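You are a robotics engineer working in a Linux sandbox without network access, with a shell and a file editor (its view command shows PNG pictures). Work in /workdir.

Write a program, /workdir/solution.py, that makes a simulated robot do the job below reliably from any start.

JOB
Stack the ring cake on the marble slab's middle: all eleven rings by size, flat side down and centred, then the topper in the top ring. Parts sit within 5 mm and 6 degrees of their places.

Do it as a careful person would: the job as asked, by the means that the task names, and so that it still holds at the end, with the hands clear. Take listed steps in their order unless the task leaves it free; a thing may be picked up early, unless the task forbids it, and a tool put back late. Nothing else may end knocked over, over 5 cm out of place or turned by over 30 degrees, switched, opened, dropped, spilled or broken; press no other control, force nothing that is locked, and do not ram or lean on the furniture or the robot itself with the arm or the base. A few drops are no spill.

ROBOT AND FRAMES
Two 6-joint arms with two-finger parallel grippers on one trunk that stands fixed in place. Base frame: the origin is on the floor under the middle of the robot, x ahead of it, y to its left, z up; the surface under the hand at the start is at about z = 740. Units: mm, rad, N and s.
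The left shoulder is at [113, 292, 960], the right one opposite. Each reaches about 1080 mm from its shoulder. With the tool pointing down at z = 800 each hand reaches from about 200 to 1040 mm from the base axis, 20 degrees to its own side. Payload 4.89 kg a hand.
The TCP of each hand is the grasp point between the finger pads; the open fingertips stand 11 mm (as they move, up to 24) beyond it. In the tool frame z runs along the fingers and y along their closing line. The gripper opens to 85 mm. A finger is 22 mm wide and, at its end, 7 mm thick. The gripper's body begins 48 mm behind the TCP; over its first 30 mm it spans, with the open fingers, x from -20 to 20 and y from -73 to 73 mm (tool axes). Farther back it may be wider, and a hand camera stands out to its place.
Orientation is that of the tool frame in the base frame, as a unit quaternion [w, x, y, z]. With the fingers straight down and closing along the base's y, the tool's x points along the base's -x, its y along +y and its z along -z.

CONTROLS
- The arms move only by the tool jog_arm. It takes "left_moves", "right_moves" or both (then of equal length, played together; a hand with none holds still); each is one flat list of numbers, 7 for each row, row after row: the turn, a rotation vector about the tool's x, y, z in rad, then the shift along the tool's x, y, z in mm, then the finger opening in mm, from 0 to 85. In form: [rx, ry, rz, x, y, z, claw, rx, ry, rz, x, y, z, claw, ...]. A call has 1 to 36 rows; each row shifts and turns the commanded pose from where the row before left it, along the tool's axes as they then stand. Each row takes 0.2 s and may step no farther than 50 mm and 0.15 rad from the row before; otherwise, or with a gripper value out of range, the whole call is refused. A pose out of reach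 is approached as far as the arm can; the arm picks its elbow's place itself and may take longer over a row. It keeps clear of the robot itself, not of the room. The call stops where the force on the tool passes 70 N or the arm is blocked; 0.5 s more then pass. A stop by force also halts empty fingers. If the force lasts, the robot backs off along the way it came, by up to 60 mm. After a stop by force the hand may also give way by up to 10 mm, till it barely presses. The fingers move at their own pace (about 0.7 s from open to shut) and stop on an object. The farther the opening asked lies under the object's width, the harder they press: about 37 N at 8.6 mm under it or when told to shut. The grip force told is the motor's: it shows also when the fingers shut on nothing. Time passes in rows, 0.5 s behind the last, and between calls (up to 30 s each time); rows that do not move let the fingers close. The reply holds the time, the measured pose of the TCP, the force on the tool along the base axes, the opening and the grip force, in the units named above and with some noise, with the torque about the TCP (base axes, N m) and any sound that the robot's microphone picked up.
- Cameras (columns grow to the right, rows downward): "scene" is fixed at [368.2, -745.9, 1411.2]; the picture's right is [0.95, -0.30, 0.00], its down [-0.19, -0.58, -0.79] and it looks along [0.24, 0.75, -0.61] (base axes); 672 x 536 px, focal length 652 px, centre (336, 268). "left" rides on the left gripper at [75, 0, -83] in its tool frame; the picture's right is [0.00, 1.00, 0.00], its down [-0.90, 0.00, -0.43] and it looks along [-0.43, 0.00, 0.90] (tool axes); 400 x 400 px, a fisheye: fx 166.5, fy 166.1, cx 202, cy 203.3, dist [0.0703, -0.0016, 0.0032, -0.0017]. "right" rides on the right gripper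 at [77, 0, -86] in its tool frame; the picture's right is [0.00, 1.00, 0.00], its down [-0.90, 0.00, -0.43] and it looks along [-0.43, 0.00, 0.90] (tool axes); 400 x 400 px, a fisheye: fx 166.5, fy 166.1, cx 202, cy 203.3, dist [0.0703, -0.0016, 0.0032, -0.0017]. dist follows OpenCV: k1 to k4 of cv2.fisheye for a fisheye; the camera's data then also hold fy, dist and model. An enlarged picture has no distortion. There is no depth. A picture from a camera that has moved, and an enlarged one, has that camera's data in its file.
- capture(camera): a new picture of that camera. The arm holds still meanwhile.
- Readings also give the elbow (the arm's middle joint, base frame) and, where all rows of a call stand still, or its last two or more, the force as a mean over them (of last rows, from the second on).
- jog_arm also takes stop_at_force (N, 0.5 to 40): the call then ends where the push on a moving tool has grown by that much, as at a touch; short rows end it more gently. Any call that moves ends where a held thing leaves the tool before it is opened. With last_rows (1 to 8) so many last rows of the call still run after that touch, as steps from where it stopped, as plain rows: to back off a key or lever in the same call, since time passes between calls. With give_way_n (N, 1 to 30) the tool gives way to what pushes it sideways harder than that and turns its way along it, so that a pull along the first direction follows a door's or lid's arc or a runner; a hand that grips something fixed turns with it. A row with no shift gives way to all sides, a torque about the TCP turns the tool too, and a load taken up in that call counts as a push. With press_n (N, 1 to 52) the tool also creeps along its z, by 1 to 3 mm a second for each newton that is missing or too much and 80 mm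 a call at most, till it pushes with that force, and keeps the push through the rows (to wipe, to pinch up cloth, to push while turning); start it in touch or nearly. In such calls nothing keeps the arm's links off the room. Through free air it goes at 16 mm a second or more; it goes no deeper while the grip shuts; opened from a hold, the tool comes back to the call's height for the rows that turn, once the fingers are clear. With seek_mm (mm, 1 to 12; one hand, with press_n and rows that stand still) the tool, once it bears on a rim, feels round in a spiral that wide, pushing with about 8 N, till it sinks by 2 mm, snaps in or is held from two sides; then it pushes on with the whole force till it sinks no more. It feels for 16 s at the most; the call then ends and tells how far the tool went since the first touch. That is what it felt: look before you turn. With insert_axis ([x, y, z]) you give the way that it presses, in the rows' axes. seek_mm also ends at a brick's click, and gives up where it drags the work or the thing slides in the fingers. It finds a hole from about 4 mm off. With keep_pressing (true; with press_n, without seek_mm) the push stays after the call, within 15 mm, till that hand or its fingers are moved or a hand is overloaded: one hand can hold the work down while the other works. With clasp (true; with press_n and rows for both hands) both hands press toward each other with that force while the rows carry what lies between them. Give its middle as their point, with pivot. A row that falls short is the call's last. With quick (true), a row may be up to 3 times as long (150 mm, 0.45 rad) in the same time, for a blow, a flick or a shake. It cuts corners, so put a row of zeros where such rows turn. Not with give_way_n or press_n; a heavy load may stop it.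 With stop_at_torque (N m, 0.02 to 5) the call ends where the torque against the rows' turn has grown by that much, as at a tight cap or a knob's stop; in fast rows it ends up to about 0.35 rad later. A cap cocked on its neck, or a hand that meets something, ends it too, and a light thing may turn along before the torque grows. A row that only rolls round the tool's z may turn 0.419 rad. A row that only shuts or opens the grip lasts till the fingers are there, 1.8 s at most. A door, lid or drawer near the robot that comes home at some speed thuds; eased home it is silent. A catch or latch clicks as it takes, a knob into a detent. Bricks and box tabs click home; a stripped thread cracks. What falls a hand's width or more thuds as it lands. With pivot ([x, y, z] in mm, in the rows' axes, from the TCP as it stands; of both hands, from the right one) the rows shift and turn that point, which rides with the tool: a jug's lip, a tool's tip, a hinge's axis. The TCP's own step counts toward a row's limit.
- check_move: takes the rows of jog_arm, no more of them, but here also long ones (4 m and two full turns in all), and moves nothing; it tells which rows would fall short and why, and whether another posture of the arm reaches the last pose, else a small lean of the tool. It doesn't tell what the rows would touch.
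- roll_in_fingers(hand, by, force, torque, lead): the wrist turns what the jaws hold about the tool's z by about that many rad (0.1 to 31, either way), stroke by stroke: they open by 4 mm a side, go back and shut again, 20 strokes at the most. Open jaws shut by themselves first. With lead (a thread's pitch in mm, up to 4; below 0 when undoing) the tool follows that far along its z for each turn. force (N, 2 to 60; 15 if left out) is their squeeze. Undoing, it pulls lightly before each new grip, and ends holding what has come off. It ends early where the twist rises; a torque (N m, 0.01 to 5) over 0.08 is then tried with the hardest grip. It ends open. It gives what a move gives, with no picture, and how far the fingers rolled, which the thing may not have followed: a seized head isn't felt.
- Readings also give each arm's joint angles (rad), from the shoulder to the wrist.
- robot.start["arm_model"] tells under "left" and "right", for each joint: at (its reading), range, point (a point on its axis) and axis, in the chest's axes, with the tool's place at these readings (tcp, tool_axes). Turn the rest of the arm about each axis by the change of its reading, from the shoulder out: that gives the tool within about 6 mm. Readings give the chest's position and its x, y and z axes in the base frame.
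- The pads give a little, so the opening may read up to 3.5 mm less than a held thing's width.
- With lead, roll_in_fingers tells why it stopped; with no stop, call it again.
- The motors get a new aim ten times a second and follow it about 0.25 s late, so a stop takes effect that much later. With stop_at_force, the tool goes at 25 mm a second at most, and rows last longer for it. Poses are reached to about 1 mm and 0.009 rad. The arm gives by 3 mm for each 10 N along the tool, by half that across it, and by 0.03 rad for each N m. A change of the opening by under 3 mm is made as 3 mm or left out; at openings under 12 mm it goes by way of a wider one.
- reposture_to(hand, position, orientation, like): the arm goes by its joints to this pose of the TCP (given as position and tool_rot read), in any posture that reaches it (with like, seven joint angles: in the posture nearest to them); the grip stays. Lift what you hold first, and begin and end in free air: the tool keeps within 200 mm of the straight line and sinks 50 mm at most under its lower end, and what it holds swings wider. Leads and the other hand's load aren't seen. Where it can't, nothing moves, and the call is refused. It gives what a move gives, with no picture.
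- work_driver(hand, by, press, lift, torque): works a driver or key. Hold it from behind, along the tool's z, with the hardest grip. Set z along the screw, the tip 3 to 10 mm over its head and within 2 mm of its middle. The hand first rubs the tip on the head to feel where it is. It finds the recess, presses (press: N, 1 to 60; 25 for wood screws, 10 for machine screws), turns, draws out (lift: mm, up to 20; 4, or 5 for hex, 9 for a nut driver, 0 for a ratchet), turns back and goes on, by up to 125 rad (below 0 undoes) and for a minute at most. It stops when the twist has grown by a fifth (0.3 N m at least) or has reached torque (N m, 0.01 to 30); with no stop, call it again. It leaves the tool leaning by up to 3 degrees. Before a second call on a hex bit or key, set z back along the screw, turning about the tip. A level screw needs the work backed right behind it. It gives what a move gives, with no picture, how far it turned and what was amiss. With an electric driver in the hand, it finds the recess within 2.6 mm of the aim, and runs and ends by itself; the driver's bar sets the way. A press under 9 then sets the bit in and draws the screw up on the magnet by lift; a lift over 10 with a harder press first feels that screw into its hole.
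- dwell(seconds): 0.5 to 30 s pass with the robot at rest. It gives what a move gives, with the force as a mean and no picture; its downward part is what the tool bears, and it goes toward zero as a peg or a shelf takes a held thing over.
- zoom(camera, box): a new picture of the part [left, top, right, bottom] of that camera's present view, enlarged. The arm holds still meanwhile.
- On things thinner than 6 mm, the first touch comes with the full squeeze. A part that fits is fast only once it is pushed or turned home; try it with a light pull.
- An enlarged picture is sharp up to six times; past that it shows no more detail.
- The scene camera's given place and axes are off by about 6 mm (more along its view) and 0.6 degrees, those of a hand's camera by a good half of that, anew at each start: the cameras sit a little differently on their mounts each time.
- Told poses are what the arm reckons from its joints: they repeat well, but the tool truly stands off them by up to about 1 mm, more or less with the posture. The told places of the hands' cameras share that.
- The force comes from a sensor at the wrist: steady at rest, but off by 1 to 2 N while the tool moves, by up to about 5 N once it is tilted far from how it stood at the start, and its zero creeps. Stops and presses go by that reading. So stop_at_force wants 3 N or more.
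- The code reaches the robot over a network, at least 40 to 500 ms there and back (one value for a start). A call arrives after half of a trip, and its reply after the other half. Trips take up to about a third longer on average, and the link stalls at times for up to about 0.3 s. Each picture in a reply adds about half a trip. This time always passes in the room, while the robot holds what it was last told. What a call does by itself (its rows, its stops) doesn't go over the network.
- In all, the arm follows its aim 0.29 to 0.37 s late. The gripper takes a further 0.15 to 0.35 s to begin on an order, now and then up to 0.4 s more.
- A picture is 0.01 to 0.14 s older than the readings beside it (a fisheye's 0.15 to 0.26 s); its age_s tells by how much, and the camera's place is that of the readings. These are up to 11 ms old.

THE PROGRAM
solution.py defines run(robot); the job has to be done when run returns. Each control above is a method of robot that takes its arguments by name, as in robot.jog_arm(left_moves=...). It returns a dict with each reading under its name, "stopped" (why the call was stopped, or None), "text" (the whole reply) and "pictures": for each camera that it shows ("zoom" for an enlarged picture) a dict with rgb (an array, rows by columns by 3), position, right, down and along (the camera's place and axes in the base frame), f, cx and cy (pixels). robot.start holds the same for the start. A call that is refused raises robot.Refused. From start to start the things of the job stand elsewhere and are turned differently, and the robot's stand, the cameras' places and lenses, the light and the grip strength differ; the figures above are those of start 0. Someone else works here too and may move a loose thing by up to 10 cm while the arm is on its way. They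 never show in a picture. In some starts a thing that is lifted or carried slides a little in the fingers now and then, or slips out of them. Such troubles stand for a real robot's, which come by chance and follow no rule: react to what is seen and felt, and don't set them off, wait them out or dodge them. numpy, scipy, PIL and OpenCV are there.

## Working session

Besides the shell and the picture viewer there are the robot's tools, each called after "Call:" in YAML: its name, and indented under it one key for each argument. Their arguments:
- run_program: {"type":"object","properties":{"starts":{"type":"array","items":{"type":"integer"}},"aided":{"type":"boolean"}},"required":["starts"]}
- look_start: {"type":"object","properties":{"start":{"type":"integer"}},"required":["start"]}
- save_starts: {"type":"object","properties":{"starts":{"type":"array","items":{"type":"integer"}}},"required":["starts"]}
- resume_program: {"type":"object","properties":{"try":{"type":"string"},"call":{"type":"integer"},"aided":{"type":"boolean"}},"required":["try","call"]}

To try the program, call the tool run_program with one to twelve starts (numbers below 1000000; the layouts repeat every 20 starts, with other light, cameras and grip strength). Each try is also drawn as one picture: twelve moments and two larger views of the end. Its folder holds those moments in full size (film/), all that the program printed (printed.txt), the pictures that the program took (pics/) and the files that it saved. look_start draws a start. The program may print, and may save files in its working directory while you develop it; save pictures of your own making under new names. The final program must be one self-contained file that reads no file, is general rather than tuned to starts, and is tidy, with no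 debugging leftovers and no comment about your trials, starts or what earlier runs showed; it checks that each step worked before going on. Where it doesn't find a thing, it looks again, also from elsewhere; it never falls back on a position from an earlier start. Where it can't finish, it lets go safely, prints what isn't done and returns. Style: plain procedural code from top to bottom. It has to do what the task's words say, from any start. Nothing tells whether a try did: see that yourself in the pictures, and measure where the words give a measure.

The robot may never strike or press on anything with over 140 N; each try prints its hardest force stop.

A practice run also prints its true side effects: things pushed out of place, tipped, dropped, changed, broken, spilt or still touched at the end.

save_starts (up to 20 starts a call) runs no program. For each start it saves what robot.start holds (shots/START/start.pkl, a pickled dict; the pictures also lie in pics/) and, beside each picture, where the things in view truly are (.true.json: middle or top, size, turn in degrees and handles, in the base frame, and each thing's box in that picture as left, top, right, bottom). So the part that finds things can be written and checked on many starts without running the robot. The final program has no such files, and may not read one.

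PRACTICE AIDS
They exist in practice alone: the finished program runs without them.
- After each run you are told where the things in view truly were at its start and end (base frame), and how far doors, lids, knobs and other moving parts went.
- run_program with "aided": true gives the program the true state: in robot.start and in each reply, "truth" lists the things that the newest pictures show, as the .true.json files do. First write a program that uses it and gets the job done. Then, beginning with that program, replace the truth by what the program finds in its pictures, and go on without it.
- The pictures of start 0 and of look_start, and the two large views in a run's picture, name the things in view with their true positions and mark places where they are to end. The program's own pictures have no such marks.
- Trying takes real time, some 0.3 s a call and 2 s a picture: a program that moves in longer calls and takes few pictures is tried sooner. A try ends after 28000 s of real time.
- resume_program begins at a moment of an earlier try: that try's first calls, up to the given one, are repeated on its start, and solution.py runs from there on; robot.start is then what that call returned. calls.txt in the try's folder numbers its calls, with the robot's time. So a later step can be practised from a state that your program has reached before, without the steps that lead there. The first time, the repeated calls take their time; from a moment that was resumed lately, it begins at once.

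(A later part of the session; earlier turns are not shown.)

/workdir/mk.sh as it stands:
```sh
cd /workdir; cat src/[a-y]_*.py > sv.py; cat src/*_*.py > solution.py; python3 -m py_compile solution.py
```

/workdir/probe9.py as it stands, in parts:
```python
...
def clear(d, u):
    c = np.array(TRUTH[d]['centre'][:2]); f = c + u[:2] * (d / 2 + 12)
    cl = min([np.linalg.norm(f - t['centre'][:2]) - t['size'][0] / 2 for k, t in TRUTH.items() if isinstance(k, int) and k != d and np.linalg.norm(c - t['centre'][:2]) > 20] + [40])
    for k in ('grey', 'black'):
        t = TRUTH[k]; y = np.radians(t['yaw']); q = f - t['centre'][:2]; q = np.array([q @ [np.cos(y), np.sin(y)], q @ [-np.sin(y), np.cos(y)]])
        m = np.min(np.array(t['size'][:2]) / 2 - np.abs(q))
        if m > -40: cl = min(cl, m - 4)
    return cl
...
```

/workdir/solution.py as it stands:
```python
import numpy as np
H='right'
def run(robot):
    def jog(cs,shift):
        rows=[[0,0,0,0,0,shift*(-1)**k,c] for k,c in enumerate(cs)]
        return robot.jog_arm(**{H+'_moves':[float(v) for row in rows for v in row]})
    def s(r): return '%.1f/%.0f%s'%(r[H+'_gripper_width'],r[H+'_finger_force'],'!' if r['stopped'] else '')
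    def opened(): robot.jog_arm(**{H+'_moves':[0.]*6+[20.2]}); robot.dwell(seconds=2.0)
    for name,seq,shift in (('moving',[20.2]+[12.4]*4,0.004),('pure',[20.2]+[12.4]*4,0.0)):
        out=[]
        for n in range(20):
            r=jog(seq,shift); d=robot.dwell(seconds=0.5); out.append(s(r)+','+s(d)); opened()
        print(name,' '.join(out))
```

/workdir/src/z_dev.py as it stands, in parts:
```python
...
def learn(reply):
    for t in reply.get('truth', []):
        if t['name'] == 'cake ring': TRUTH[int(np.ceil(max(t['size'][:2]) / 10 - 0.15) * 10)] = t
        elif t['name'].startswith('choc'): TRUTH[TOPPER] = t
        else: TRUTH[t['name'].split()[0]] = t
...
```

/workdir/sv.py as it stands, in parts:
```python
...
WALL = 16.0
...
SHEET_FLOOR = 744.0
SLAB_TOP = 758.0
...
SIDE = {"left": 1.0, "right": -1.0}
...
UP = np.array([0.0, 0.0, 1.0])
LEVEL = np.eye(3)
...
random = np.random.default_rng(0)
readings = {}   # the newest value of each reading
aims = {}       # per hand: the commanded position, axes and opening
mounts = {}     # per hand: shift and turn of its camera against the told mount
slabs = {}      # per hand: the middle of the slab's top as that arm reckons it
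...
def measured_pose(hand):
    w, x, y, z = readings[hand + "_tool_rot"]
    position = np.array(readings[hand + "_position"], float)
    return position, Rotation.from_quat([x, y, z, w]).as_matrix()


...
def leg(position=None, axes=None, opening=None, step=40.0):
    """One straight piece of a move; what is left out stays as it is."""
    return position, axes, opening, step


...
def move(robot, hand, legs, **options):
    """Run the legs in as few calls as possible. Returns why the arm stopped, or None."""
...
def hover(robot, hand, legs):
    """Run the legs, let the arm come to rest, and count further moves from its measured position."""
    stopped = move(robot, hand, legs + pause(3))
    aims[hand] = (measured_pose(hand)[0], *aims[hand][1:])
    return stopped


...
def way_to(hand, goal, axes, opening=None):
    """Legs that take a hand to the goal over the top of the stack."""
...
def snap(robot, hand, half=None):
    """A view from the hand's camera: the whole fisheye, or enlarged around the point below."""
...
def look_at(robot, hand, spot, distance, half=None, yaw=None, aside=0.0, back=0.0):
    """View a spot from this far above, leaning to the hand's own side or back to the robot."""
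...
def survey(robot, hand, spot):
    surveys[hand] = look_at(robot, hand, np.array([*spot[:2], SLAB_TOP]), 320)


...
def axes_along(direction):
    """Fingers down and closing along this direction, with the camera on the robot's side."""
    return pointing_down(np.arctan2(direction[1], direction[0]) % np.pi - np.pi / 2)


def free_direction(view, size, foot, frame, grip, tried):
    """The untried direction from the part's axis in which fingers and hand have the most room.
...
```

```bash
cd /workdir; cat > exp_ramp.py <<'E'

SEQS = dict(
    plain=[12.4] * 4,
    rampA=[13.6] * 3 + [13.2, 12.8, 12.4, 12.4],
    rampB=[14.2] * 2 + [13.9, 13.6, 13.3, 13.0, 12.7, 12.4],
    dithr=[12.4, 12.7] * 5 + [12.4])
def build_cake(robot):
    names = list(SEQS); out = {n: [] for n in names}; turn_no = 0
    for hand, sizes in (('right', (140, 120, 110, 90)), ('left', (150, 130, 100, 80))):
        slabs[hand] = np.array([*TRUTH['marble']['centre'][:2], SLAB_TOP])
        survey(robot, hand, slabs[hand][:2] + (40, SIDE[hand] * 290))
        for size in sizes:
            turn_no += 1
            t = TRUTH[size]; foot = np.array([*t['centre'][:2], SHEET_FLOOR])
            hole = np.sqrt((size / 2 - WALL) ** 2 - 121); wall = size / 2 - hole
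            grip = dict(kind='around', offset=hole + wall / 2, clear=wall + 9, near=wall + 3)
            view = look_at(robot, hand, foot, 216, 80)
            u = free_direction(view, size, foot, LEVEL, grip, [])
            a0 = np.round((np.degrees(np.arctan2(u[1], u[0])) - t['yaw']) / 22.5) * 22.5
            for c in range(CYCLES):
                name = names[(turn_no + c) % len(names)]
                t = TRUTH[size]; foot = np.array([*t['centre'][:2], SHEET_FLOOR]) + RNG.normal(0, 0.5, 3) * (1, 1, 0)
                a = np.radians(a0 + t['yaw'] + RNG.normal(0, 1.0)); u = np.array([np.cos(a), np.sin(a), 0])
                spot = foot + grip['offset'] * u + 24 * UP
                hover(robot, hand, way_to(hand, spot + 25 * UP, axes_along(u), grip['clear']) if c == 0 else [leg(spot + 25 * UP, axes_along(u))])
                move(robot, hand, [leg(spot + 6 * UP, step=10)])
                move(robot, hand, [leg(spot - 5 * UP, step=2), leg()], stop_at_force=4)
                move(robot, hand, [leg(aims[hand][0] + 0.4 * UP), leg(opening=grip['near'])])
                p = aims[hand][0]; e = 0.0 if name == 'plain' else 0.004
                st = move(robot, hand, [leg()] + [leg(p + e * (k % 2 - .5) * UP, opening=o) for k, o in enumerate(SEQS[name])])
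                rs = [dict(readings)]
                for _ in range(3):
                    rs.append(robot.dwell(seconds=0.5))
                    if rs[-1][hand + '_finger_force'] > 10.5: break
                w = np.array([r[hand + '_gripper_width'] for r in rs]); F = np.array([r[hand + '_finger_force'] for r in rs])
                bad = 'S' * int(F[1:].max() > 10.5) + 'O' * int(w.max() > 16.3 or bool(st))
                log(size, c, name, w, F, bad)
                out[name].append('%.1f/%.1f%s' % (w[-1], F[-1], bad))
                move(robot, hand, [leg(opening=grip['clear']), leg(), leg(p + 25 * UP, step=12)]); snap(robot, hand)
                if 'O' in bad: break
    for n in names: print(n, ' '.join(out[n]))
    SHOTS.clear()
CYCLES = 4
def run(robot):
    global RNG
    RNG = np.random.default_rng(5); learn(robot.start); readings.update(robot.start)
    for hand in SIDE: aims[hand] = (*measured_pose(hand), 85.0); mounts[hand] = np.zeros(6)
    robot = Spy(robot); learn(robot.capture(camera='scene')); build_cake(robot)
E
sh mk.sh; cat exp_ramp.py >> solution.py; python3 -m py_compile solution.py
```

```text
(no output)
```

Call:
run_program:
  starts: [103,111,124,229]
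  aided: true

```text
start 103: the program ran to its end; ended at 510 s after 320 calls; force stops 0; side effects: cake ring2 broken; cake ring3 broken; cake ring6 broken; picture: runs/096_start103/film.png
truly, at the start (base frame, mm): marble cake slab middle [622.0, 24.0, 749.0], turned -86.0 degrees; cake ring middle [736.0, 392.0, 752.0], turned 93.0 degrees; cake ring middle [750.0, -330.0, 752.0], turned 129.0 degrees; cake ring middle [619.0, 255.0, 752.0], turned 173.0 degrees; cake ring middle [624.0, -187.0, 752.0], turned -151.0 degrees; cake ring middle [770.0, -181.0, 752.0], turned -111.0 degrees; cake ring middle [768.0, 243.0, 752.0], turned -67.0 degrees; cake ring middle [614.0, -361.0, 752.0], turned -31.0 degrees; cake ring middle [588.0, 414.0, 752.0], turned 13.0 degrees; cake ring middle [736.0, 392.0, 752.0], turned 53.0 degrees; cake ring middle [750.0, -330.0, 752.0], turned 89.0 degrees; cake ring middle [619.0, 255.0, 752.0], turned 133.0 degrees; chocolate topper middle [566.0, -275.0, 765.0], turned 89.0 degrees; black baking sheet middle [692.0, -263.0, 744.0], turned -91.0 degrees; grey baking sheet middle [681.0, 329.0, 744.0], turned -87.0 degrees; ring cake leaflet middle [967.0, -6.0, 873.0], turned -89.0 degrees
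truly, at the end (base frame, mm): marble cake slab middle [622.0, 24.0, 749.0], turned -86.0 degrees; cake ring middle [737.0, 396.0, 752.0], turned 93.0 degrees; cake ring middle [750.0, -331.0, 752.0], turned 129.0 degrees; cake ring middle [618.0, 256.0, 752.0], turned 173.0 degrees; cake ring middle [624.0, -187.0, 752.0], turned -151.0 degrees; cake ring middle [770.0, -184.0, 752.0], turned -114.0 degrees; cake ring middle [768.0, 244.0, 752.0], turned -67.0 degrees; cake ring middle [615.0, -363.0, 752.0], turned -34.0 degrees; cake ring middle [589.0, 414.0, 752.0], turned 12.0 degrees; cake ring middle [738.0, 395.0, 752.0], turned 53.0 degrees; cake ring middle [750.0, -331.0, 752.0], turned 88.0 degrees; cake ring middle [622.0, 257.0, 752.0], turned 132.0 degrees; chocolate topper middle [567.0, -275.0, 765.0], turned 89.0 degrees; grey baking sheet middle [681.0, 329.0, 744.0], turned -87.0 degrees; black baking sheet middle [692.0, -263.0, 744.0], turned -91.0 degrees; yellow prep bowl middle [596.0, -713.0, 764.0], turned 90.0 degrees
plain 13.6/4.1 12.8/2.8O 13.6/7.1 13.6/5.7 13.6/5.9 13.2/5.4 13.6/5.5 14.0/8.2
rampA 13.6/4.6 13.6/4.6 12.8/30.5S 13.6/6.4 13.2/1.5 13.6/5.0 14.0/6.4
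rampB 13.6/4.5 13.6/7.2 13.6/6.0 13.2/16.8SO 13.6/6.5 13.6/5.8 13.6/6.2 14.0/7.2
dithr 13.6/4.4 13.6/4.0 14.0/5.2 13.6/6.0 13.6/6.0 13.6/6.4 13.6/7.2

start 111: the program ran to its end; ended at 557 s after 343 calls; force stops 0; side effects: none; picture: runs/096_start111/film.png
truly, at the start (base frame, mm): marble cake slab middle [607.0, -71.0, 749.0], turned -176.0 degrees; cake ring middle [796.0, 275.0, 752.0], turned 90.0 degrees; cake ring middle [797.0, -414.0, 752.0], turned 131.0 degrees; cake ring middle [672.0, 145.0, 752.0], turned 170.0 degrees; cake ring middle [665.0, -276.0, 752.0], turned -149.0 degrees; cake ring middle [811.0, -264.0, 752.0], turned -109.0 degrees; cake ring middle [820.0, 125.0, 752.0], turned -70.0 degrees; cake ring middle [663.0, -450.0, 752.0], turned -29.0 degrees; cake ring middle [650.0, 305.0, 752.0], turned 10.0 degrees; cake ring middle [796.0, 275.0, 752.0], turned 50.0 degrees; cake ring middle [797.0, -414.0, 752.0], turned 91.0 degrees; cake ring middle [672.0, 145.0, 752.0], turned 130.0 degrees; chocolate topper middle [611.0, -367.0, 765.0], turned 91.0 degrees; grey baking sheet middle [738.0, 215.0, 744.0], turned -90.0 degrees; black baking sheet middle [736.0, -349.0, 744.0], turned -89.0 degrees
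truly, at the end (base frame, mm): marble cake slab middle [607.0, -71.0, 749.0], turned -176.0 degrees; cake ring middle [798.0, 272.0, 752.0], turned 89.0 degrees; cake ring middle [799.0, -414.0, 752.0], turned 131.0 degrees; cake ring middle [670.0, 144.0, 752.0], turned 172.0 degrees; cake ring middle [666.0, -276.0, 752.0], turned -148.0 degrees; cake ring middle [812.0, -263.0, 752.0], turned -110.0 degrees; cake ring middle [820.0, 124.0, 752.0], turned -71.0 degrees; cake ring middle [666.0, -452.0, 752.0], turned -25.0 degrees; cake ring middle [650.0, 304.0, 752.0], turned 9.0 degrees; cake ring middle [798.0, 271.0, 752.0], turned 49.0 degrees; cake ring middle [797.0, -414.0, 752.0], turned 91.0 degrees; cake ring middle [672.0, 145.0, 752.0], turned 130.0 degrees; chocolate topper middle [612.0, -367.0, 765.0], turned 91.0 degrees; grey baking sheet middle [738.0, 215.0, 744.0], turned -90.0 degrees; black baking sheet middle [737.0, -349.0, 744.0], turned -89.0 degrees
plain 13.7/5.0 13.7/5.8 14.0/4.7 13.7/6.3 13.7/6.0 13.7/6.0 13.7/7.3 14.0/6.3
rampA 13.7/6.1 13.7/5.8 13.7/6.7 13.7/5.6 14.0/6.8 13.3/6.5 14.0/4.6 14.0/7.7
rampB 13.7/6.2 13.7/4.4 13.7/6.0 13.7/5.8 13.7/6.3 13.7/7.0 13.7/5.9 14.0/8.2
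dithr 13.3/6.3 13.7/7.2 13.7/6.4 14.0/5.1 13.7/6.0 13.7/6.1 13.7/5.8 13.7/6.6

start 124: the program ran to its end; ended at 578 s after 343 calls; force stops 0; side effects: cake ring5 broken; cake ring4 broken; cake ring6 broken; picture: runs/096_start124/film.png
truly, at the start (base frame, mm): marble cake slab middle [549.0, 81.0, 749.0], turned -100.0 degrees; cake ring middle [700.0, 439.0, 752.0], turned 90.0 degrees; cake ring middle [698.0, -271.0, 752.0], turned 130.0 degrees; cake ring middle [576.0, 309.0, 752.0], turned 170.0 degrees; cake ring middle [568.0, -131.0, 752.0], turned -150.0 degrees; cake ring middle [714.0, -121.0, 752.0], turned -110.0 degrees; cake ring middle [723.0, 289.0, 752.0], turned -70.0 degrees; cake ring middle [563.0, -305.0, 752.0], turned -30.0 degrees; cake ring middle [552.0, 495.0, 752.0], turned -11.0 degrees; cake ring middle [700.0, 439.0, 752.0], turned 50.0 degrees; cake ring middle [698.0, -271.0, 752.0], turned 90.0 degrees; cake ring middle [576.0, 309.0, 752.0], turned 130.0 degrees; chocolate topper middle [513.0, -221.0, 765.0], turned 90.0 degrees; grey baking sheet middle [642.0, 379.0, 744.0], turned -90.0 degrees; black baking sheet middle [638.0, -205.0, 744.0], turned -90.0 degrees
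truly, at the end (base frame, mm): marble cake slab middle [549.0, 81.0, 749.0], turned -100.0 degrees; cake ring middle [702.0, 436.0, 752.0], turned 90.0 degrees; cake ring middle [699.0, -268.0, 752.0], turned 129.0 degrees; cake ring middle [575.0, 307.0, 752.0], turned 172.0 degrees; cake ring middle [568.0, -129.0, 752.0], turned -152.0 degrees; cake ring middle [713.0, -120.0, 752.0], turned -112.0 degrees; cake ring middle [725.0, 290.0, 752.0], turned -70.0 degrees; cake ring middle [564.0, -303.0, 752.0], turned -31.0 degrees; cake ring middle [555.0, 492.0, 752.0], turned -13.0 degrees; cake ring middle [703.0, 436.0, 752.0], turned 49.0 degrees; cake ring middle [699.0, -270.0, 752.0], turned 90.0 degrees; cake ring middle [576.0, 309.0, 752.0], turned 130.0 degrees; chocolate topper middle [513.0, -221.0, 765.0], turned 90.0 degrees; grey baking sheet middle [642.0, 379.0, 744.0], turned -90.0 degrees; black baking sheet middle [639.0, -204.0, 744.0], turned -90.0 degrees; yellow prep bowl middle [546.0, -663.0, 764.0], turned 90.0 degrees
plain 13.5/7.0 13.5/5.5 13.5/5.3 14.0/5.7 13.5/6.9 13.5/7.4 13.5/5.0 13.5/7.5
rampA 14.0/5.3 13.5/6.5 13.5/7.0 13.2/3.6 14.0/6.4 13.5/7.1 13.2/6.4 14.0/7.8
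rampB 13.5/6.2 13.5/6.7 13.5/6.1 12.7/2.1 13.5/7.0 13.5/7.1 13.5/3.4 14.0/7.1
dithr 13.5/6.8 13.5/5.8 13.5/7.0 12.7/3.2 13.5/6.6 14.0/5.3 13.5/6.6 14.0/5.3

start 229: the program ran to its end; ended at 552 s after 343 calls; force stops 0; side effects: none; picture: runs/096_start229/film.png
truly, at the start (base frame, mm): marble cake slab middle [635.0, -14.0, 749.0], turned -93.0 degrees; cake ring middle [746.0, 325.0, 752.0], turned 90.0 degrees; cake ring middle [730.0, -383.0, 752.0], turned 124.0 degrees; cake ring middle [622.0, 195.0, 752.0], turned 170.0 degrees; cake ring middle [615.0, -230.0, 752.0], turned -156.0 degrees; cake ring middle [762.0, -236.0, 752.0], turned -116.0 degrees; cake ring middle [770.0, 175.0, 752.0], turned -70.0 degrees; cake ring middle [592.0, -402.0, 752.0], turned -36.0 degrees; cake ring middle [600.0, 355.0, 752.0], turned 10.0 degrees; cake ring middle [746.0, 325.0, 752.0], turned 50.0 degrees; cake ring middle [730.0, -383.0, 752.0], turned 84.0 degrees; cake ring middle [622.0, 195.0, 752.0], turned 130.0 degrees; chocolate topper middle [551.0, -313.0, 765.0], turned 84.0 degrees; black baking sheet middle [677.0, -311.0, 744.0], turned -96.0 degrees; grey baking sheet middle [688.0, 265.0, 744.0], turned -90.0 degrees; ring cake leaflet middle [974.0, 37.0, 873.0], turned -87.0 degrees
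truly, at the end (base frame, mm): marble cake slab middle [635.0, -14.0, 749.0], turned -93.0 degrees; cake ring middle [746.0, 323.0, 752.0], turned 91.0 degrees; cake ring middle [728.0, -380.0, 752.0], turned 121.0 degrees; cake ring middle [621.0, 192.0, 752.0], turned 171.0 degrees; cake ring middle [612.0, -229.0, 752.0], turned -158.0 degrees; cake ring middle [760.0, -236.0, 752.0], turned -116.0 degrees; cake ring middle [772.0, 175.0, 752.0], turned -72.0 degrees; cake ring middle [591.0, -399.0, 752.0], turned -40.0 degrees; cake ring middle [603.0, 352.0, 752.0], turned 12.0 degrees; cake ring middle [748.0, 324.0, 752.0], turned 50.0 degrees; cake ring middle [730.0, -382.0, 752.0], turned 84.0 degrees; cake ring middle [622.0, 195.0, 752.0], turned 130.0 degrees; chocolate topper middle [551.0, -313.0, 765.0], turned 84.0 degrees; grey baking sheet middle [688.0, 265.0, 744.0], turned -90.0 degrees; black baking sheet middle [677.0, -311.0, 744.0], turned -96.0 degrees; yellow prep bowl middle [596.0, -763.0, 764.0], turned 90.0 degrees
plain 14.0/4.9 13.6/5.8 14.0/5.3 14.0/5.0 13.6/5.6 13.6/6.4 14.0/5.2 14.4/6.6
rampA 13.6/6.4 13.6/6.3 14.0/6.0 14.0/5.9 13.6/4.4 13.6/5.1 14.0/5.4 14.4/7.3
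rampB 13.6/5.6 14.0/5.7 13.6/6.3 14.0/5.7 13.6/5.7 14.0/6.1 13.6/6.8 14.0/7.5
dithr 13.6/5.0 14.0/4.3 13.6/5.6 14.0/5.7 13.6/5.7 13.6/5.9 14.0/5.3 14.0/7.0
```

```bash
cd /workdir; for s in 103 124; do echo "## $s"; grep -v "FAILED" runs/096_start$s/log.txt | cut -c1-90; done
```

```text
## 103
140 0 rampA [13.6 13.2 13.6 13.6] [8.  6.6 4.5 4.6] 
140 1 rampB [13.2 13.2 13.6 13.6] [7.4 4.8 5.1 4.5] 
140 2 dithr [13.6 13.6 13.6 13.6] [4.8 4.5 4.5 4.4] 
140 3 plain [13.6 13.6 13.6 13.6] [4.1 4.4 4.  4.1] 
120 0 rampB [14.  13.6 13.6 13.6] [7.9 7.2 6.3 7.2] 
120 1 dithr [14.  13.6 13.6 13.6] [5.3 4.2 4.6 4. ] 
120 2 plain [13.2 18.  13.2 12.8] [20.7  1.5  3.9  2.8] O
110 0 dithr [13.6 14.  14.  14. ] [4.6 5.7 5.2 5.2] 
110 1 plain [13.6 13.6 13.6 13.6] [6.9 6.3 7.  7.1] 
110 2 rampA [13.6 13.6 13.6 13.6] [7.5 7.2 5.  4.6] 
110 3 rampB [14.  13.6 13.6 13.6] [6.7 5.4 5.4 6. ] 
90 0 plain [13.6 13.6 13.6 13.6] [5.6 5.6 6.4 5.7] 
90 1 rampA [13.6 12.8] [ 7.7 30.5] S
90 2 rampB [22.  12.4 13.2] [ 0.6  8.5 16.8] SO
150 0 rampA [14.  13.6 13.6 13.6] [11.7  6.6  7.1  6.4] 
150 1 rampB [13.6 13.6 13.6 13.6] [6.4 7.1 6.  6.5] 
150 2 dithr [13.6 13.6 13.6 13.6] [5.6 5.6 6.  6. ] 
150 3 plain [13.6 13.6 13.6 13.6] [6.1 6.2 5.6 5.9] 
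130 0 rampB [14.  13.6 13.6 13.6] [8.  6.8 6.6 5.8] 
130 1 dithr [13.6 13.6 13.6 13.6] [5.7 5.2 5.4 6. ] 
130 2 plain [14.  13.2 13.2 13.2] [11.2  6.7  6.4  5.4] 
130 3 rampA [13.6 13.2 14.  13.2] [8.5 3.5 6.5 1.5] 
100 0 dithr [13.6 13.6 13.6 13.6] [5.8 6.  6.6 6.4] 
100 1 plain [13.6 13.6 13.6 13.6] [5.4 5.9 5.  5.5] 
100 2 rampA [13.6 13.6 13.6 13.6] [7.8 7.6 4.7 5. ] 
100 3 rampB [13.6 13.6 13.6 13.6] [6.5 5.7 5.3 6.2] 
80 0 plain [14. 14. 14. 14.] [8.4 8.3 7.8 8.2] 
80 1 rampA [14. 14. 14. 14.] [6.8 6.3 6.3 6.4] 
80 2 rampB [14. 14. 14. 14.] [9.  8.  7.5 7.2] 
80 3 dithr [13.6 13.6 13.6 13.6] [7.4 7.5 7.3 7.2] 
## 124
140 0 rampA [13.5 14.  14.  14. ] [5.1 4.9 4.7 5.3] 
140 1 rampB [14.  13.5 13.5 13.5] [7.1 6.6 6.8 6.2] 
140 2 dithr [13.5 13.5 13.5 13.5] [7.  6.6 6.1 6.8] 
140 3 plain [13.5 13.5 13.5 13.5] [7.  6.7 6.6 7. ] 
120 0 rampB [13.5 13.5 13.5 13.5] [7.5 6.7 6.9 6.7] 
120 1 dithr [13.5 13.5 13.5 13.5] [5.3 5.3 5.7 5.8] 
120 2 plain [13.5 13.5 13.5 13.5] [5.5 6.3 5.9 5.5] 
120 3 rampA [13.5 13.5 13.5 13.5] [7.1 6.7 6.6 6.5] 
110 0 dithr [13.5 13.5 13.5 13.5] [7.7 6.5 7.1 7. ] 
110 1 plain [13.5 13.5 13.5 13.5] [6.4 6.2 6.4 5.3] 
110 2 rampA [13.5 13.5 13.5 13.5] [7.2 6.6 6.9 7. ] 
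110 3 rampB [13.5 13.2 14.9 13.5] [7.6 3.8 6.9 6.1] 
90 0 plain [14. 14. 14. 14.] [4.4 5.3 5.1 5.7] 
90 1 rampA [13.5 13.5 14.3 13.2] [7.5 6.5 7.3 3.6] 
90 2 rampB [13.2 12.7 12.7 12.7] [3.5 2.  1.9 2.1] 
90 3 dithr [12.7 12.7 12.7 12.7] [2.9 3.  3.1 3.2] 
150 0 rampA [14. 14. 14. 14.] [7.  6.9 6.6 6.4] 
150 1 rampB [14.  13.5 13.5 13.5] [10.   8.3  7.9  7. ] 
150 2 dithr [13.5 13.5 13.5 13.5] [7.  6.1 6.5 6.6] 
150 3 plain [13.5 13.5 13.5 13.5] [7.7 7.5 7.3 6.9] 
130 0 rampB [14.  14.  13.5 13.5] [8.6 7.1 7.2 7.1] 
130 1 dithr [14. 14. 14. 14.] [4.6 5.2 5.2 5.3] 
130 2 plain [13.5 13.5 13.5 13.5] [7.6 7.3 7.2 7.4] 
130 3 rampA [13.5 13.5 13.5 13.5] [8.9 7.2 7.  7.1] 
100 0 dithr [13.5 13.5 13.5 13.5] [6.7 6.9 7.  6.6] 
100 1 plain [13.5 13.5 13.5 13.5] [4.4 4.4 5.2 5. ] 
100 2 rampA [13.5 13.5 13.2 13.2] [7.1 7.2 6.9 6.4] 
100 3 rampB [13.2 13.5 13.5 13.5] [3.6 4.3 3.7 3.4] 
80 0 plain [13.5 13.5 13.5 13.5] [7.6 8.  7.3 7.5] 
80 1 rampA [14. 14. 14. 14.] [7.2 7.6 7.7 7.8] 
80 2 rampB [14. 14. 14. 14.] [7.  6.8 6.4 7.1] 
80 3 dithr [14. 14. 14. 14.] [4.1 5.2 5.3 5.3] 
```

```bash
cd /workdir; cat > solution.py <<'E'
import numpy as np
H='right'
def run(robot):
    def jog(cs,shift):
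        rows=[[0,0,0,0,0,shift*(-1)**k,c] for k,c in enumerate(cs)]
        return robot.jog_arm(**{H+'_moves':[float(v) for row in rows for v in row]})
    def s(r): return '%.1f/%.1f%s'%(r[H+'_gripper_width'],r[H+'_finger_force'],'!' if r['stopped'] else '')
    def opened(): robot.jog_arm(**{H+'_moves':[0.]*6+[20.2]}); robot.dwell(seconds=2.0)
    for n in range(14):
        r=jog([20.2]+[12.4,12.7]*5+[12.4],0.004); print(s(r),*[s(robot.dwell(seconds=0.5)) for _ in range(2)],end=' | '); opened()
E
```

```text
(no output)
```

Call:
resume_program:
  try: "092_start229"
  call: 61

```text
start 229: the program ran to its end; ended at 261 s after 70 calls; force stops 0; side effects: cake ring1 broken; picture: runs/097_start229/film.png
truly, at the start (base frame, mm): marble cake slab middle [635.0, -14.0, 749.0], turned -93.0 degrees; cake ring middle [746.0, 325.0, 752.0], turned 90.0 degrees; cake ring middle [730.0, -383.0, 752.0], turned 124.0 degrees; cake ring middle [622.0, 195.0, 752.0], turned 170.0 degrees; cake ring middle [615.0, -230.0, 752.0], turned -156.0 degrees; cake ring middle [762.0, -236.0, 752.0], turned -116.0 degrees; cake ring middle [770.0, 175.0, 752.0], turned -70.0 degrees; cake ring middle [592.0, -402.0, 752.0], turned -36.0 degrees; cake ring middle [600.0, 355.0, 752.0], turned 10.0 degrees; cake ring middle [746.0, 325.0, 752.0], turned 50.0 degrees; cake ring middle [730.0, -383.0, 752.0], turned 84.0 degrees; cake ring middle [622.0, 195.0, 752.0], turned 130.0 degrees; chocolate topper middle [551.0, -313.0, 765.0], turned 84.0 degrees; black baking sheet middle [677.0, -311.0, 744.0], turned -96.0 degrees; grey baking sheet middle [688.0, 265.0, 744.0], turned -90.0 degrees; ring cake leaflet middle [974.0, 37.0, 873.0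], turned -87.0 degrees
truly, at the end (base frame, mm): marble cake slab middle [635.0, -14.0, 749.0], turned -93.0 degrees; cake ring middle [636.0, -14.0, 766.0], turned 90.0 degrees; cake ring middle [730.0, -382.0, 752.0], turned 123.0 degrees; cake ring middle [622.0, 195.0, 752.0], turned 170.0 degrees; cake ring middle [615.0, -230.0, 752.0], turned -156.0 degrees; cake ring middle [762.0, -236.0, 752.0], turned -116.0 degrees; cake ring middle [770.0, 175.0, 752.0], turned -70.0 degrees; cake ring middle [592.0, -402.0, 752.0], turned -36.0 degrees; cake ring middle [600.0, 355.0, 752.0], turned 10.0 degrees; cake ring middle [746.0, 325.0, 752.0], turned 50.0 degrees; cake ring middle [736.0, -374.0, 752.0], turned 90.0 degrees; cake ring middle [622.0, 195.0, 752.0], turned 130.0 degrees; chocolate topper middle [551.0, -313.0, 765.0], turned 84.0 degrees; black baking sheet middle [677.0, -311.0, 744.0], turned -96.0 degrees; grey baking sheet middle [688.0, 265.0, 744.0], turned -90.0 degrees; white prep bowl middle [704.0, -747.0, 758.0], turned 90.0 degrees
16.8/0.1 13.2/1.7 11.2/0.1 | 13.2/2.8 13.2/2.0 13.2/1.9 | 12.7/2.7 12.7/2.7 12.7/2.6 | 15.5/1.8! 13.2/2.8 11.6/0.0 | 21.1/0.7! 12.5/35.8 13.6/10.8 | 13.6/2.5! 12.5/37.6 13.6/4.5 | 13.2/2.9 12.7/1.8 12.7/1.8 | 18.3/1.0! 13.2/2.5 13.2/2.0 | 13.6/2.3! 13.2/1.4 13.2/1.7 | 12.7/2.6 12.7/2.1 12.7/1.7 | 15.3/1.5! 13.2/1.4 13.2/1.6 | 12.7/2.9 12.7/2.3 12.7/2.1 | 13.2/2.8 11.6/36.9 13.2/2.8 | 12.7/2.6 12.7/2.2 12.7/1.7 |
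```

```bash
cd /workdir; cat > solution.py <<'E'
import numpy as np
H='right'
def run(robot):
    def jog(cs,shift=0.0):
        rows=[[0,0,0,0,0,shift*(-1)**k,c] for k,c in enumerate(cs)]
        return robot.jog_arm(**{H+'_moves':[float(v) for row in rows for v in row]})
    def s(r): return '%.1f/%.1f%s'%(r[H+'_gripper_width'],r[H+'_finger_force'],'!' if r['stopped'] else '')
    def f(r): return str([round(v,1) for v in r[H+'_ft_force']]).replace(' ','')
    def opened(): jog([20.2]); robot.dwell(seconds=2.0)
    for n in range(3): jog([26]); opened()
    print(f(robot.dwell(seconds=1.0)))
    for n in range(8):
        r=jog([20.2]+[12.4]*4); ds=[robot.dwell(seconds=0.5) for _ in range(2)]; print(s(r),f(r),*[s(d) for d in ds],f(ds[-1])); opened()
E
```

```text
(no output)
```

Call:
resume_program:
  try: "092_start229"
  call: 61

```text
start 229: the program ran to its end; ended at 215 s after 50 calls; force stops 0; side effects: none; picture: runs/098_start229/film.png
truly, at the start (base frame, mm): marble cake slab middle [635.0, -14.0, 749.0], turned -93.0 degrees; cake ring middle [746.0, 325.0, 752.0], turned 90.0 degrees; cake ring middle [730.0, -383.0, 752.0], turned 124.0 degrees; cake ring middle [622.0, 195.0, 752.0], turned 170.0 degrees; cake ring middle [615.0, -230.0, 752.0], turned -156.0 degrees; cake ring middle [762.0, -236.0, 752.0], turned -116.0 degrees; cake ring middle [770.0, 175.0, 752.0], turned -70.0 degrees; cake ring middle [592.0, -402.0, 752.0], turned -36.0 degrees; cake ring middle [600.0, 355.0, 752.0], turned 10.0 degrees; cake ring middle [746.0, 325.0, 752.0], turned 50.0 degrees; cake ring middle [730.0, -383.0, 752.0], turned 84.0 degrees; cake ring middle [622.0, 195.0, 752.0], turned 130.0 degrees; chocolate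 topper middle [551.0, -313.0, 765.0], turned 84.0 degrees; black baking sheet middle [677.0, -311.0, 744.0], turned -96.0 degrees; grey baking sheet middle [688.0, 265.0, 744.0], turned -90.0 degrees; ring cake leaflet middle [974.0, 37.0, 873.0], turned -87.0 degrees
truly, at the end (base frame, mm): marble cake slab middle [635.0, -14.0, 749.0], turned -93.0 degrees; cake ring middle [636.0, -14.0, 766.0], turned 90.0 degrees; cake ring middle [729.0, -382.0, 752.0], turned 123.0 degrees; cake ring middle [622.0, 195.0, 752.0], turned 170.0 degrees; cake ring middle [615.0, -230.0, 752.0], turned -156.0 degrees; cake ring middle [762.0, -236.0, 752.0], turned -116.0 degrees; cake ring middle [770.0, 175.0, 752.0], turned -70.0 degrees; cake ring middle [592.0, -402.0, 752.0], turned -36.0 degrees; cake ring middle [600.0, 355.0, 752.0], turned 10.0 degrees; cake ring middle [746.0, 325.0, 752.0], turned 50.0 degrees; cake ring middle [730.0, -383.0, 752.0], turned 84.0 degrees; cake ring middle [622.0, 195.0, 752.0], turned 130.0 degrees; chocolate topper middle [551.0, -313.0, 765.0], turned 84.0 degrees; black baking sheet middle [677.0, -311.0, 744.0], turned -96.0 degrees; grey baking sheet middle [688.0, 265.0, 744.0], turned -90.0 degrees; white prep bowl middle [704.0, -747.0, 758.0], turned 90.0 degrees
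[-0.4,0.1,0.2]
14.4/10.6 [-0.3,-0.2,0.5] 13.6/6.9 13.6/6.4 [-0.3,0.0,0.6]
14.4/11.3 [-0.5,0.0,0.4] 14.0/5.6 14.0/5.3 [-0.2,0.1,0.1]
14.0/5.2 [-0.4,-0.2,0.0] 14.0/5.1 14.0/4.6 [-0.3,0.0,0.3]
14.4/11.5 [-0.6,-0.1,2.8] 14.0/6.1 14.0/5.7 [-0.7,-0.2,2.7]
13.6/7.7 [-0.5,-0.4,0.0] 13.6/4.8 14.0/4.7 [-0.5,0.0,0.2]
14.0/5.7 [-0.3,0.0,0.0] 14.0/5.2 14.0/5.2 [-0.3,-0.3,-0.1]
14.0/5.9 [-0.7,0.1,0.0] 14.0/5.4 13.6/4.9 [-0.6,-0.1,0.0]
14.0/5.4 [-0.5,0.0,-0.3] 14.0/5.5 14.0/5.4 [-0.6,-0.3,-0.1]
```

```bash
cd /workdir; cat > solution.py <<'E'
import numpy as np, os
H='right'
N=1
def run(robot):
    def jog(cs,shift=0.004):
        rows=[[0,0,0,0,0,shift*(-1)**k,c] for k,c in enumerate(cs)]
        return robot.jog_arm(**{H+'_moves':[float(v) for row in rows for v in row]})
    def s(r): return '%.2f:%.1f/%.1f%s'%(r['clock']-robot.start['clock'],r[H+'_gripper_width'],r[H+'_finger_force'],'!' if r['stopped'] else '')
    print(s(jog([20.2]+[12.4]*N)),*[s(jog([12.4])) for _ in range(5)])
E
```

```text
(no output)
```

Call:
resume_program:
  try: "092_start229"
  call: 61

```text
start 229: the program ran to its end; ended at 129 s after 6 calls; force stops 0; side effects: cake ring1 broken; cake ring1 is still touched; picture: runs/099_start229/film.png
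truly, at the start (base frame, mm): marble cake slab middle [635.0, -14.0, 749.0], turned -93.0 degrees; cake ring middle [746.0, 325.0, 752.0], turned 90.0 degrees; cake ring middle [730.0, -383.0, 752.0], turned 124.0 degrees; cake ring middle [622.0, 195.0, 752.0], turned 170.0 degrees; cake ring middle [615.0, -230.0, 752.0], turned -156.0 degrees; cake ring middle [762.0, -236.0, 752.0], turned -116.0 degrees; cake ring middle [770.0, 175.0, 752.0], turned -70.0 degrees; cake ring middle [592.0, -402.0, 752.0], turned -36.0 degrees; cake ring middle [600.0, 355.0, 752.0], turned 10.0 degrees; cake ring middle [746.0, 325.0, 752.0], turned 50.0 degrees; cake ring middle [730.0, -383.0, 752.0], turned 84.0 degrees; cake ring middle [622.0, 195.0, 752.0], turned 130.0 degrees; chocolate topper middle [551.0, -313.0, 765.0], turned 84.0 degrees; black baking sheet middle [677.0, -311.0, 744.0], turned -96.0 degrees; grey baking sheet middle [688.0, 265.0, 744.0], turned -90.0 degrees; ring cake leaflet middle [974.0, 37.0, 873.0], turned -87.0 degrees
truly, at the end (base frame, mm): marble cake slab middle [635.0, -14.0, 749.0], turned -93.0 degrees; cake ring middle [636.0, -14.0, 766.0], turned 90.0 degrees; cake ring middle [729.0, -382.0, 752.0], turned 123.0 degrees; cake ring middle [622.0, 195.0, 752.0], turned 170.0 degrees; cake ring middle [615.0, -230.0, 752.0], turned -156.0 degrees; cake ring middle [762.0, -236.0, 752.0], turned -116.0 degrees; cake ring middle [770.0, 175.0, 752.0], turned -70.0 degrees; cake ring middle [592.0, -402.0, 752.0], turned -36.0 degrees; cake ring middle [600.0, 355.0, 752.0], turned 10.0 degrees; cake ring middle [746.0, 325.0, 752.0], turned 50.0 degrees; cake ring middle [733.0, -375.0, 752.0], turned 83.0 degrees; cake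 ring middle [622.0, 195.0, 752.0], turned 130.0 degrees; chocolate topper middle [551.0, -313.0, 765.0], turned 84.0 degrees; black baking sheet middle [677.0, -311.0, 744.0], turned -96.0 degrees; grey baking sheet middle [688.0, 265.0, 744.0], turned -90.0 degrees; white prep bowl middle [704.0, -747.0, 758.0], turned 90.0 degrees
1.50:15.3/14.4 2.50:14.0/9.4 4.30:16.8/0.0 5.00:14.0/10.7! 6.50:12.0/37.4 7.20:13.6/2.6!
```

```bash
cd /workdir; sed -i 's/^N=1/N=3/' solution.py
```

```text
(no output)
```

Call:
resume_program:
  try: "092_start229"
  call: 61

```text
start 229: the program ran to its end; ended at 131 s after 6 calls; force stops 0; side effects: cake ring1 broken; cake ring1 is still touched; picture: runs/100_start229/film.png
truly, at the start (base frame, mm): marble cake slab middle [635.0, -14.0, 749.0], turned -93.0 degrees; cake ring middle [746.0, 325.0, 752.0], turned 90.0 degrees; cake ring middle [730.0, -383.0, 752.0], turned 124.0 degrees; cake ring middle [622.0, 195.0, 752.0], turned 170.0 degrees; cake ring middle [615.0, -230.0, 752.0], turned -156.0 degrees; cake ring middle [762.0, -236.0, 752.0], turned -116.0 degrees; cake ring middle [770.0, 175.0, 752.0], turned -70.0 degrees; cake ring middle [592.0, -402.0, 752.0], turned -36.0 degrees; cake ring middle [600.0, 355.0, 752.0], turned 10.0 degrees; cake ring middle [746.0, 325.0, 752.0], turned 50.0 degrees; cake ring middle [730.0, -383.0, 752.0], turned 84.0 degrees; cake ring middle [622.0, 195.0, 752.0], turned 130.0 degrees; chocolate topper middle [551.0, -313.0, 765.0], turned 84.0 degrees; black baking sheet middle [677.0, -311.0, 744.0], turned -96.0 degrees; grey baking sheet middle [688.0, 265.0, 744.0], turned -90.0 degrees; ring cake leaflet middle [974.0, 37.0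, 873.0], turned -87.0 degrees
truly, at the end (base frame, mm): marble cake slab middle [635.0, -14.0, 749.0], turned -93.0 degrees; cake ring middle [636.0, -14.0, 766.0], turned 90.0 degrees; cake ring middle [729.0, -382.0, 752.0], turned 123.0 degrees; cake ring middle [622.0, 195.0, 752.0], turned 170.0 degrees; cake ring middle [615.0, -230.0, 752.0], turned -156.0 degrees; cake ring middle [762.0, -236.0, 752.0], turned -116.0 degrees; cake ring middle [770.0, 175.0, 752.0], turned -70.0 degrees; cake ring middle [592.0, -402.0, 752.0], turned -36.0 degrees; cake ring middle [600.0, 355.0, 752.0], turned 10.0 degrees; cake ring middle [746.0, 325.0, 752.0], turned 50.0 degrees; cake ring middle [733.0, -375.0, 752.0], turned 84.0 degrees; cake ring middle [622.0, 195.0, 752.0], turned 130.0 degrees; chocolate topper middle [551.0, -313.0, 765.0], turned 84.0 degrees; black baking sheet middle [677.0, -311.0, 744.0], turned -96.0 degrees; grey baking sheet middle [688.0, 265.0, 744.0], turned -90.0 degrees; white prep bowl middle [704.0, -747.0, 758.0], turned 90.0 degrees
1.90:14.4/12.0 4.30:14.4/0.0 4.90:14.0/7.9! 6.60:11.6/37.3 7.20:13.6/2.5! 8.90:22.4/1.4!
```

```bash
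cd /workdir; cat > solution.py <<'E'
import numpy as np
H='right'
def run(robot):
    def jog(rows): return robot.jog_arm(**{H+'_moves':[float(v) for z,c in rows for v in (0,0,0,0,0,z,c)]})
    def s(r): return '%.1f/%.1f%s'%(r[H+'_gripper_width'],r[H+'_finger_force'],'!' if r['stopped'] else '')
    def d(n=1): return ' '.join(s(robot.dwell(seconds=0.5)) for _ in range(n))
    for depth,a1 in ((2.5,12.4),(2.5,12.4),(2.5,11.8),(2.5,11.8),(4,12.4),(4,11.8),(4,11.8),(4,11.2),(4,11.2)):
        r=jog([(depth,20.2),(0,20.2)]); o='%.1f %.1f fz %.1f: '%(depth,a1,r[H+'_ft_force'][2])
        r=jog([(0,a1)]); o+=s(r)+' '+d(3)+' fz %.1f'%robot.dwell(seconds=0.5)[H+'_ft_force'][2]
        o+=' | '+s(jog([(0,12.4)]))+' | '+s(jog([(-depth,12.4)]))+' '+d(3)
        print(o); jog([(0,20.2)]); robot.dwell(seconds=2.0)
E
```

```text
(no output)
```

Call:
resume_program:
  try: "092_start229"
  call: 61

```text
start 229: the program ran to its end; ended at 283 s after 117 calls; force stops 0; side effects: cake ring1 broken; picture: runs/101_start229/film.png
truly, at the start (base frame, mm): marble cake slab middle [635.0, -14.0, 749.0], turned -93.0 degrees; cake ring middle [746.0, 325.0, 752.0], turned 90.0 degrees; cake ring middle [730.0, -383.0, 752.0], turned 124.0 degrees; cake ring middle [622.0, 195.0, 752.0], turned 170.0 degrees; cake ring middle [615.0, -230.0, 752.0], turned -156.0 degrees; cake ring middle [762.0, -236.0, 752.0], turned -116.0 degrees; cake ring middle [770.0, 175.0, 752.0], turned -70.0 degrees; cake ring middle [592.0, -402.0, 752.0], turned -36.0 degrees; cake ring middle [600.0, 355.0, 752.0], turned 10.0 degrees; cake ring middle [746.0, 325.0, 752.0], turned 50.0 degrees; cake ring middle [730.0, -383.0, 752.0], turned 84.0 degrees; cake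 ring middle [622.0, 195.0, 752.0], turned 130.0 degrees; chocolate topper middle [551.0, -313.0, 765.0], turned 84.0 degrees; black baking sheet middle [677.0, -311.0, 744.0], turned -96.0 degrees; grey baking sheet middle [688.0, 265.0, 744.0], turned -90.0 degrees; ring cake leaflet middle [974.0, 37.0, 873.0], turned -87.0 degrees
truly, at the end (base frame, mm): marble cake slab middle [635.0, -14.0, 749.0], turned -93.0 degrees; cake ring middle [636.0, -14.0, 766.0], turned 90.0 degrees; cake ring middle [730.0, -382.0, 752.0], turned 122.0 degrees; cake ring middle [622.0, 195.0, 752.0], turned 170.0 degrees; cake ring middle [616.0, -229.0, 752.0], turned -156.0 degrees; cake ring middle [763.0, -234.0, 752.0], turned -116.0 degrees; cake ring middle [770.0, 175.0, 752.0], turned -70.0 degrees; cake ring middle [594.0, -402.0, 752.0], turned -36.0 degrees; cake ring middle [600.0, 355.0, 752.0], turned 10.0 degrees; cake ring middle [746.0, 325.0, 752.0], turned 50.0 degrees; cake ring middle [736.0, -374.0, 752.0], turned 91.0 degrees; cake ring middle [622.0, 195.0, 752.0], turned 130.0 degrees; chocolate topper middle [553.0, -313.0, 765.0], turned 84.0 degrees; black baking sheet middle [679.0, -310.0, 744.0], turned -96.0 degrees; grey baking sheet middle [688.0, 265.0, 744.0], turned -90.0 degrees; white prep bowl middle [704.0, -747.0, 758.0], turned 90.0 degrees
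2.5 12.4 fz 4.8: 14.8/14.3 13.2/17.3 14.4/4.5 12.5/37.7 fz 5.0 | 13.6/4.3! | 13.2/3.0 12.7/2.9 12.7/2.2 12.7/1.7
2.5 12.4 fz 0.5: 22.0/0.1 12.7/1.4 22.0/0.1 13.2/3.1 fz 1.4 | 13.2/1.4 | 12.7/1.5 13.2/1.5 12.7/1.5 12.7/1.6
2.5 11.8 fz 0.2: 13.6/5.4 13.2/3.9 12.7/3.2 12.7/2.7 fz -0.2 | 12.7/2.1 | 12.5/2.4 12.7/2.0 12.7/1.8 12.7/2.2
2.5 11.8 fz 0.2: 13.6/6.5 12.7/3.7 12.5/3.4 12.5/2.8 fz 0.0 | 12.5/2.8 | 12.5/3.1 12.5/2.5 12.5/2.0 12.5/2.8
4.0 12.4 fz 4.2: 13.6/4.6 12.0/37.6 13.2/14.9 21.6/0.2 fz 5.8 | 13.2/13.7 | 22.0/0.7! 12.7/14.8 13.6/4.2 13.2/2.2
4.0 11.8 fz 2.7: 21.6/0.5 12.5/13.9 21.6/0.1 12.0/37.1 fz 3.5 | 13.2/14.1 | 13.2/15.3 22.0/0.0 13.2/3.2 13.2/2.9
4.0 11.8 fz 2.1: 11.2/37.0 13.2/4.9 22.0/0.0 12.7/16.7 fz 2.9 | 13.2/4.2! | 12.7/3.4 12.5/2.6 12.5/2.6 12.5/2.9
4.0 11.2 fz -0.1: 13.2/8.6 12.5/6.1 10.8/34.9 13.2/9.5 fz -0.1 | 13.2/16.9 | 13.6/3.8! 12.7/24.0 22.0/0.1 13.2/4.2
4.0 11.2 fz 0.0: 13.2/7.3 12.5/4.3 12.0/2.7 12.0/3.1 fz -0.2 | 12.0/2.8 | 12.0/2.9 12.0/3.2 12.0/3.2 12.0/3.7
```

```bash
cd /workdir; cat > solution.py <<'E'
import numpy as np
H='right'
def run(robot):
    def jog(rows): return robot.jog_arm(**{H+'_moves':[float(v) for z,c in rows for v in (0,0,0,0,0,z,c)]})
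    def s(r): return '%.1f/%.1f/%.1f%s'%(r[H+'_gripper_width'],r[H+'_finger_force'],r[H+'_ft_force'][2],'!' if r['stopped'] else '')
    def d(n=1): return ' '.join(s(robot.dwell(seconds=0.5)) for _ in range(n))
    jog([(-2.0,20.2),(0,20.2)])
    for n in range(12):
        print(s(jog([(0,12.4)])),d(3)); jog([(0,20.2)]); robot.dwell(seconds=2.0)
E
```

```text
(no output)
```

Call:
resume_program:
  try: "092_start229"
  call: 61

```text
start 229: the program ran to its end; ended at 235 s after 73 calls; force stops 0; side effects: cake ring1 broken; picture: runs/102_start229/film.png
truly, at the start (base frame, mm): marble cake slab middle [635.0, -14.0, 749.0], turned -93.0 degrees; cake ring middle [746.0, 325.0, 752.0], turned 90.0 degrees; cake ring middle [730.0, -383.0, 752.0], turned 124.0 degrees; cake ring middle [622.0, 195.0, 752.0], turned 170.0 degrees; cake ring middle [615.0, -230.0, 752.0], turned -156.0 degrees; cake ring middle [762.0, -236.0, 752.0], turned -116.0 degrees; cake ring middle [770.0, 175.0, 752.0], turned -70.0 degrees; cake ring middle [592.0, -402.0, 752.0], turned -36.0 degrees; cake ring middle [600.0, 355.0, 752.0], turned 10.0 degrees; cake ring middle [746.0, 325.0, 752.0], turned 50.0 degrees; cake ring middle [730.0, -383.0, 752.0], turned 84.0 degrees; cake ring middle [622.0, 195.0, 752.0], turned 130.0 degrees; chocolate topper middle [551.0, -313.0, 765.0], turned 84.0 degrees; black baking sheet middle [677.0, -311.0, 744.0], turned -96.0 degrees; grey baking sheet middle [688.0, 265.0, 744.0], turned -90.0 degrees; ring cake leaflet middle [974.0, 37.0, 873.0], turned -87.0 degrees
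truly, at the end (base frame, mm): marble cake slab middle [635.0, -14.0, 749.0], turned -93.0 degrees; cake ring middle [636.0, -14.0, 766.0], turned 90.0 degrees; cake ring middle [729.0, -383.0, 752.0], turned 123.0 degrees; cake ring middle [622.0, 195.0, 752.0], turned 170.0 degrees; cake ring middle [615.0, -230.0, 752.0], turned -156.0 degrees; cake ring middle [762.0, -236.0, 752.0], turned -116.0 degrees; cake ring middle [770.0, 175.0, 752.0], turned -70.0 degrees; cake ring middle [592.0, -402.0, 752.0], turned -36.0 degrees; cake ring middle [600.0, 355.0, 752.0], turned 10.0 degrees; cake ring middle [746.0, 325.0, 752.0], turned 50.0 degrees; cake ring middle [733.0, -374.0, 752.0], turned 82.0 degrees; cake ring middle [622.0, 195.0, 752.0], turned 130.0 degrees; chocolate topper middle [551.0, -313.0, 765.0], turned 84.0 degrees; black baking sheet middle [677.0, -311.0, 744.0], turned -96.0 degrees; grey baking sheet middle [688.0, 265.0, 744.0], turned -90.0 degrees; white prep bowl middle [704.0, -747.0, 758.0], turned 90.0 degrees
15.3/14.0/0.5 14.0/8.6/0.4 13.6/7.3/0.4 12.7/13.5/0.5
13.6/8.1/0.5 13.2/5.3/0.2 12.7/4.2/0.4 12.7/3.7/0.4
14.4/5.7/0.3 13.6/3.7/0.1 13.2/2.6/0.5 13.2/2.4/0.5
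14.0/6.0/0.0 13.2/3.8/0.0 13.2/3.0/0.3 13.2/2.2/0.2
13.6/7.8/0.4 13.2/5.1/0.5 12.7/4.2/0.4 12.7/3.5/0.5
14.0/5.7/0.3 13.6/2.9/0.4 11.6/37.6/0.3 13.6/4.9/0.2
14.0/5.5/0.2 13.2/3.3/0.1 13.2/2.7/0.2 13.2/2.1/0.1
14.0/6.6/0.0 13.2/4.0/0.1 12.7/3.4/-0.1 12.7/2.4/0.1
13.6/8.3/0.3 12.7/1.8/0.3 13.6/4.3/-0.3 12.7/3.3/-0.3
12.5/37.1/0.4 13.2/3.6/-0.4 13.2/2.3/-0.1 12.7/1.9/-0.3
12.5/32.4/0.1 13.2/3.0/0.1 13.2/2.0/0.1 12.7/1.4/-0.2
11.2/38.0/0.0 13.6/4.1/0.0 13.2/2.9/-0.5 12.7/1.6/0.0
```

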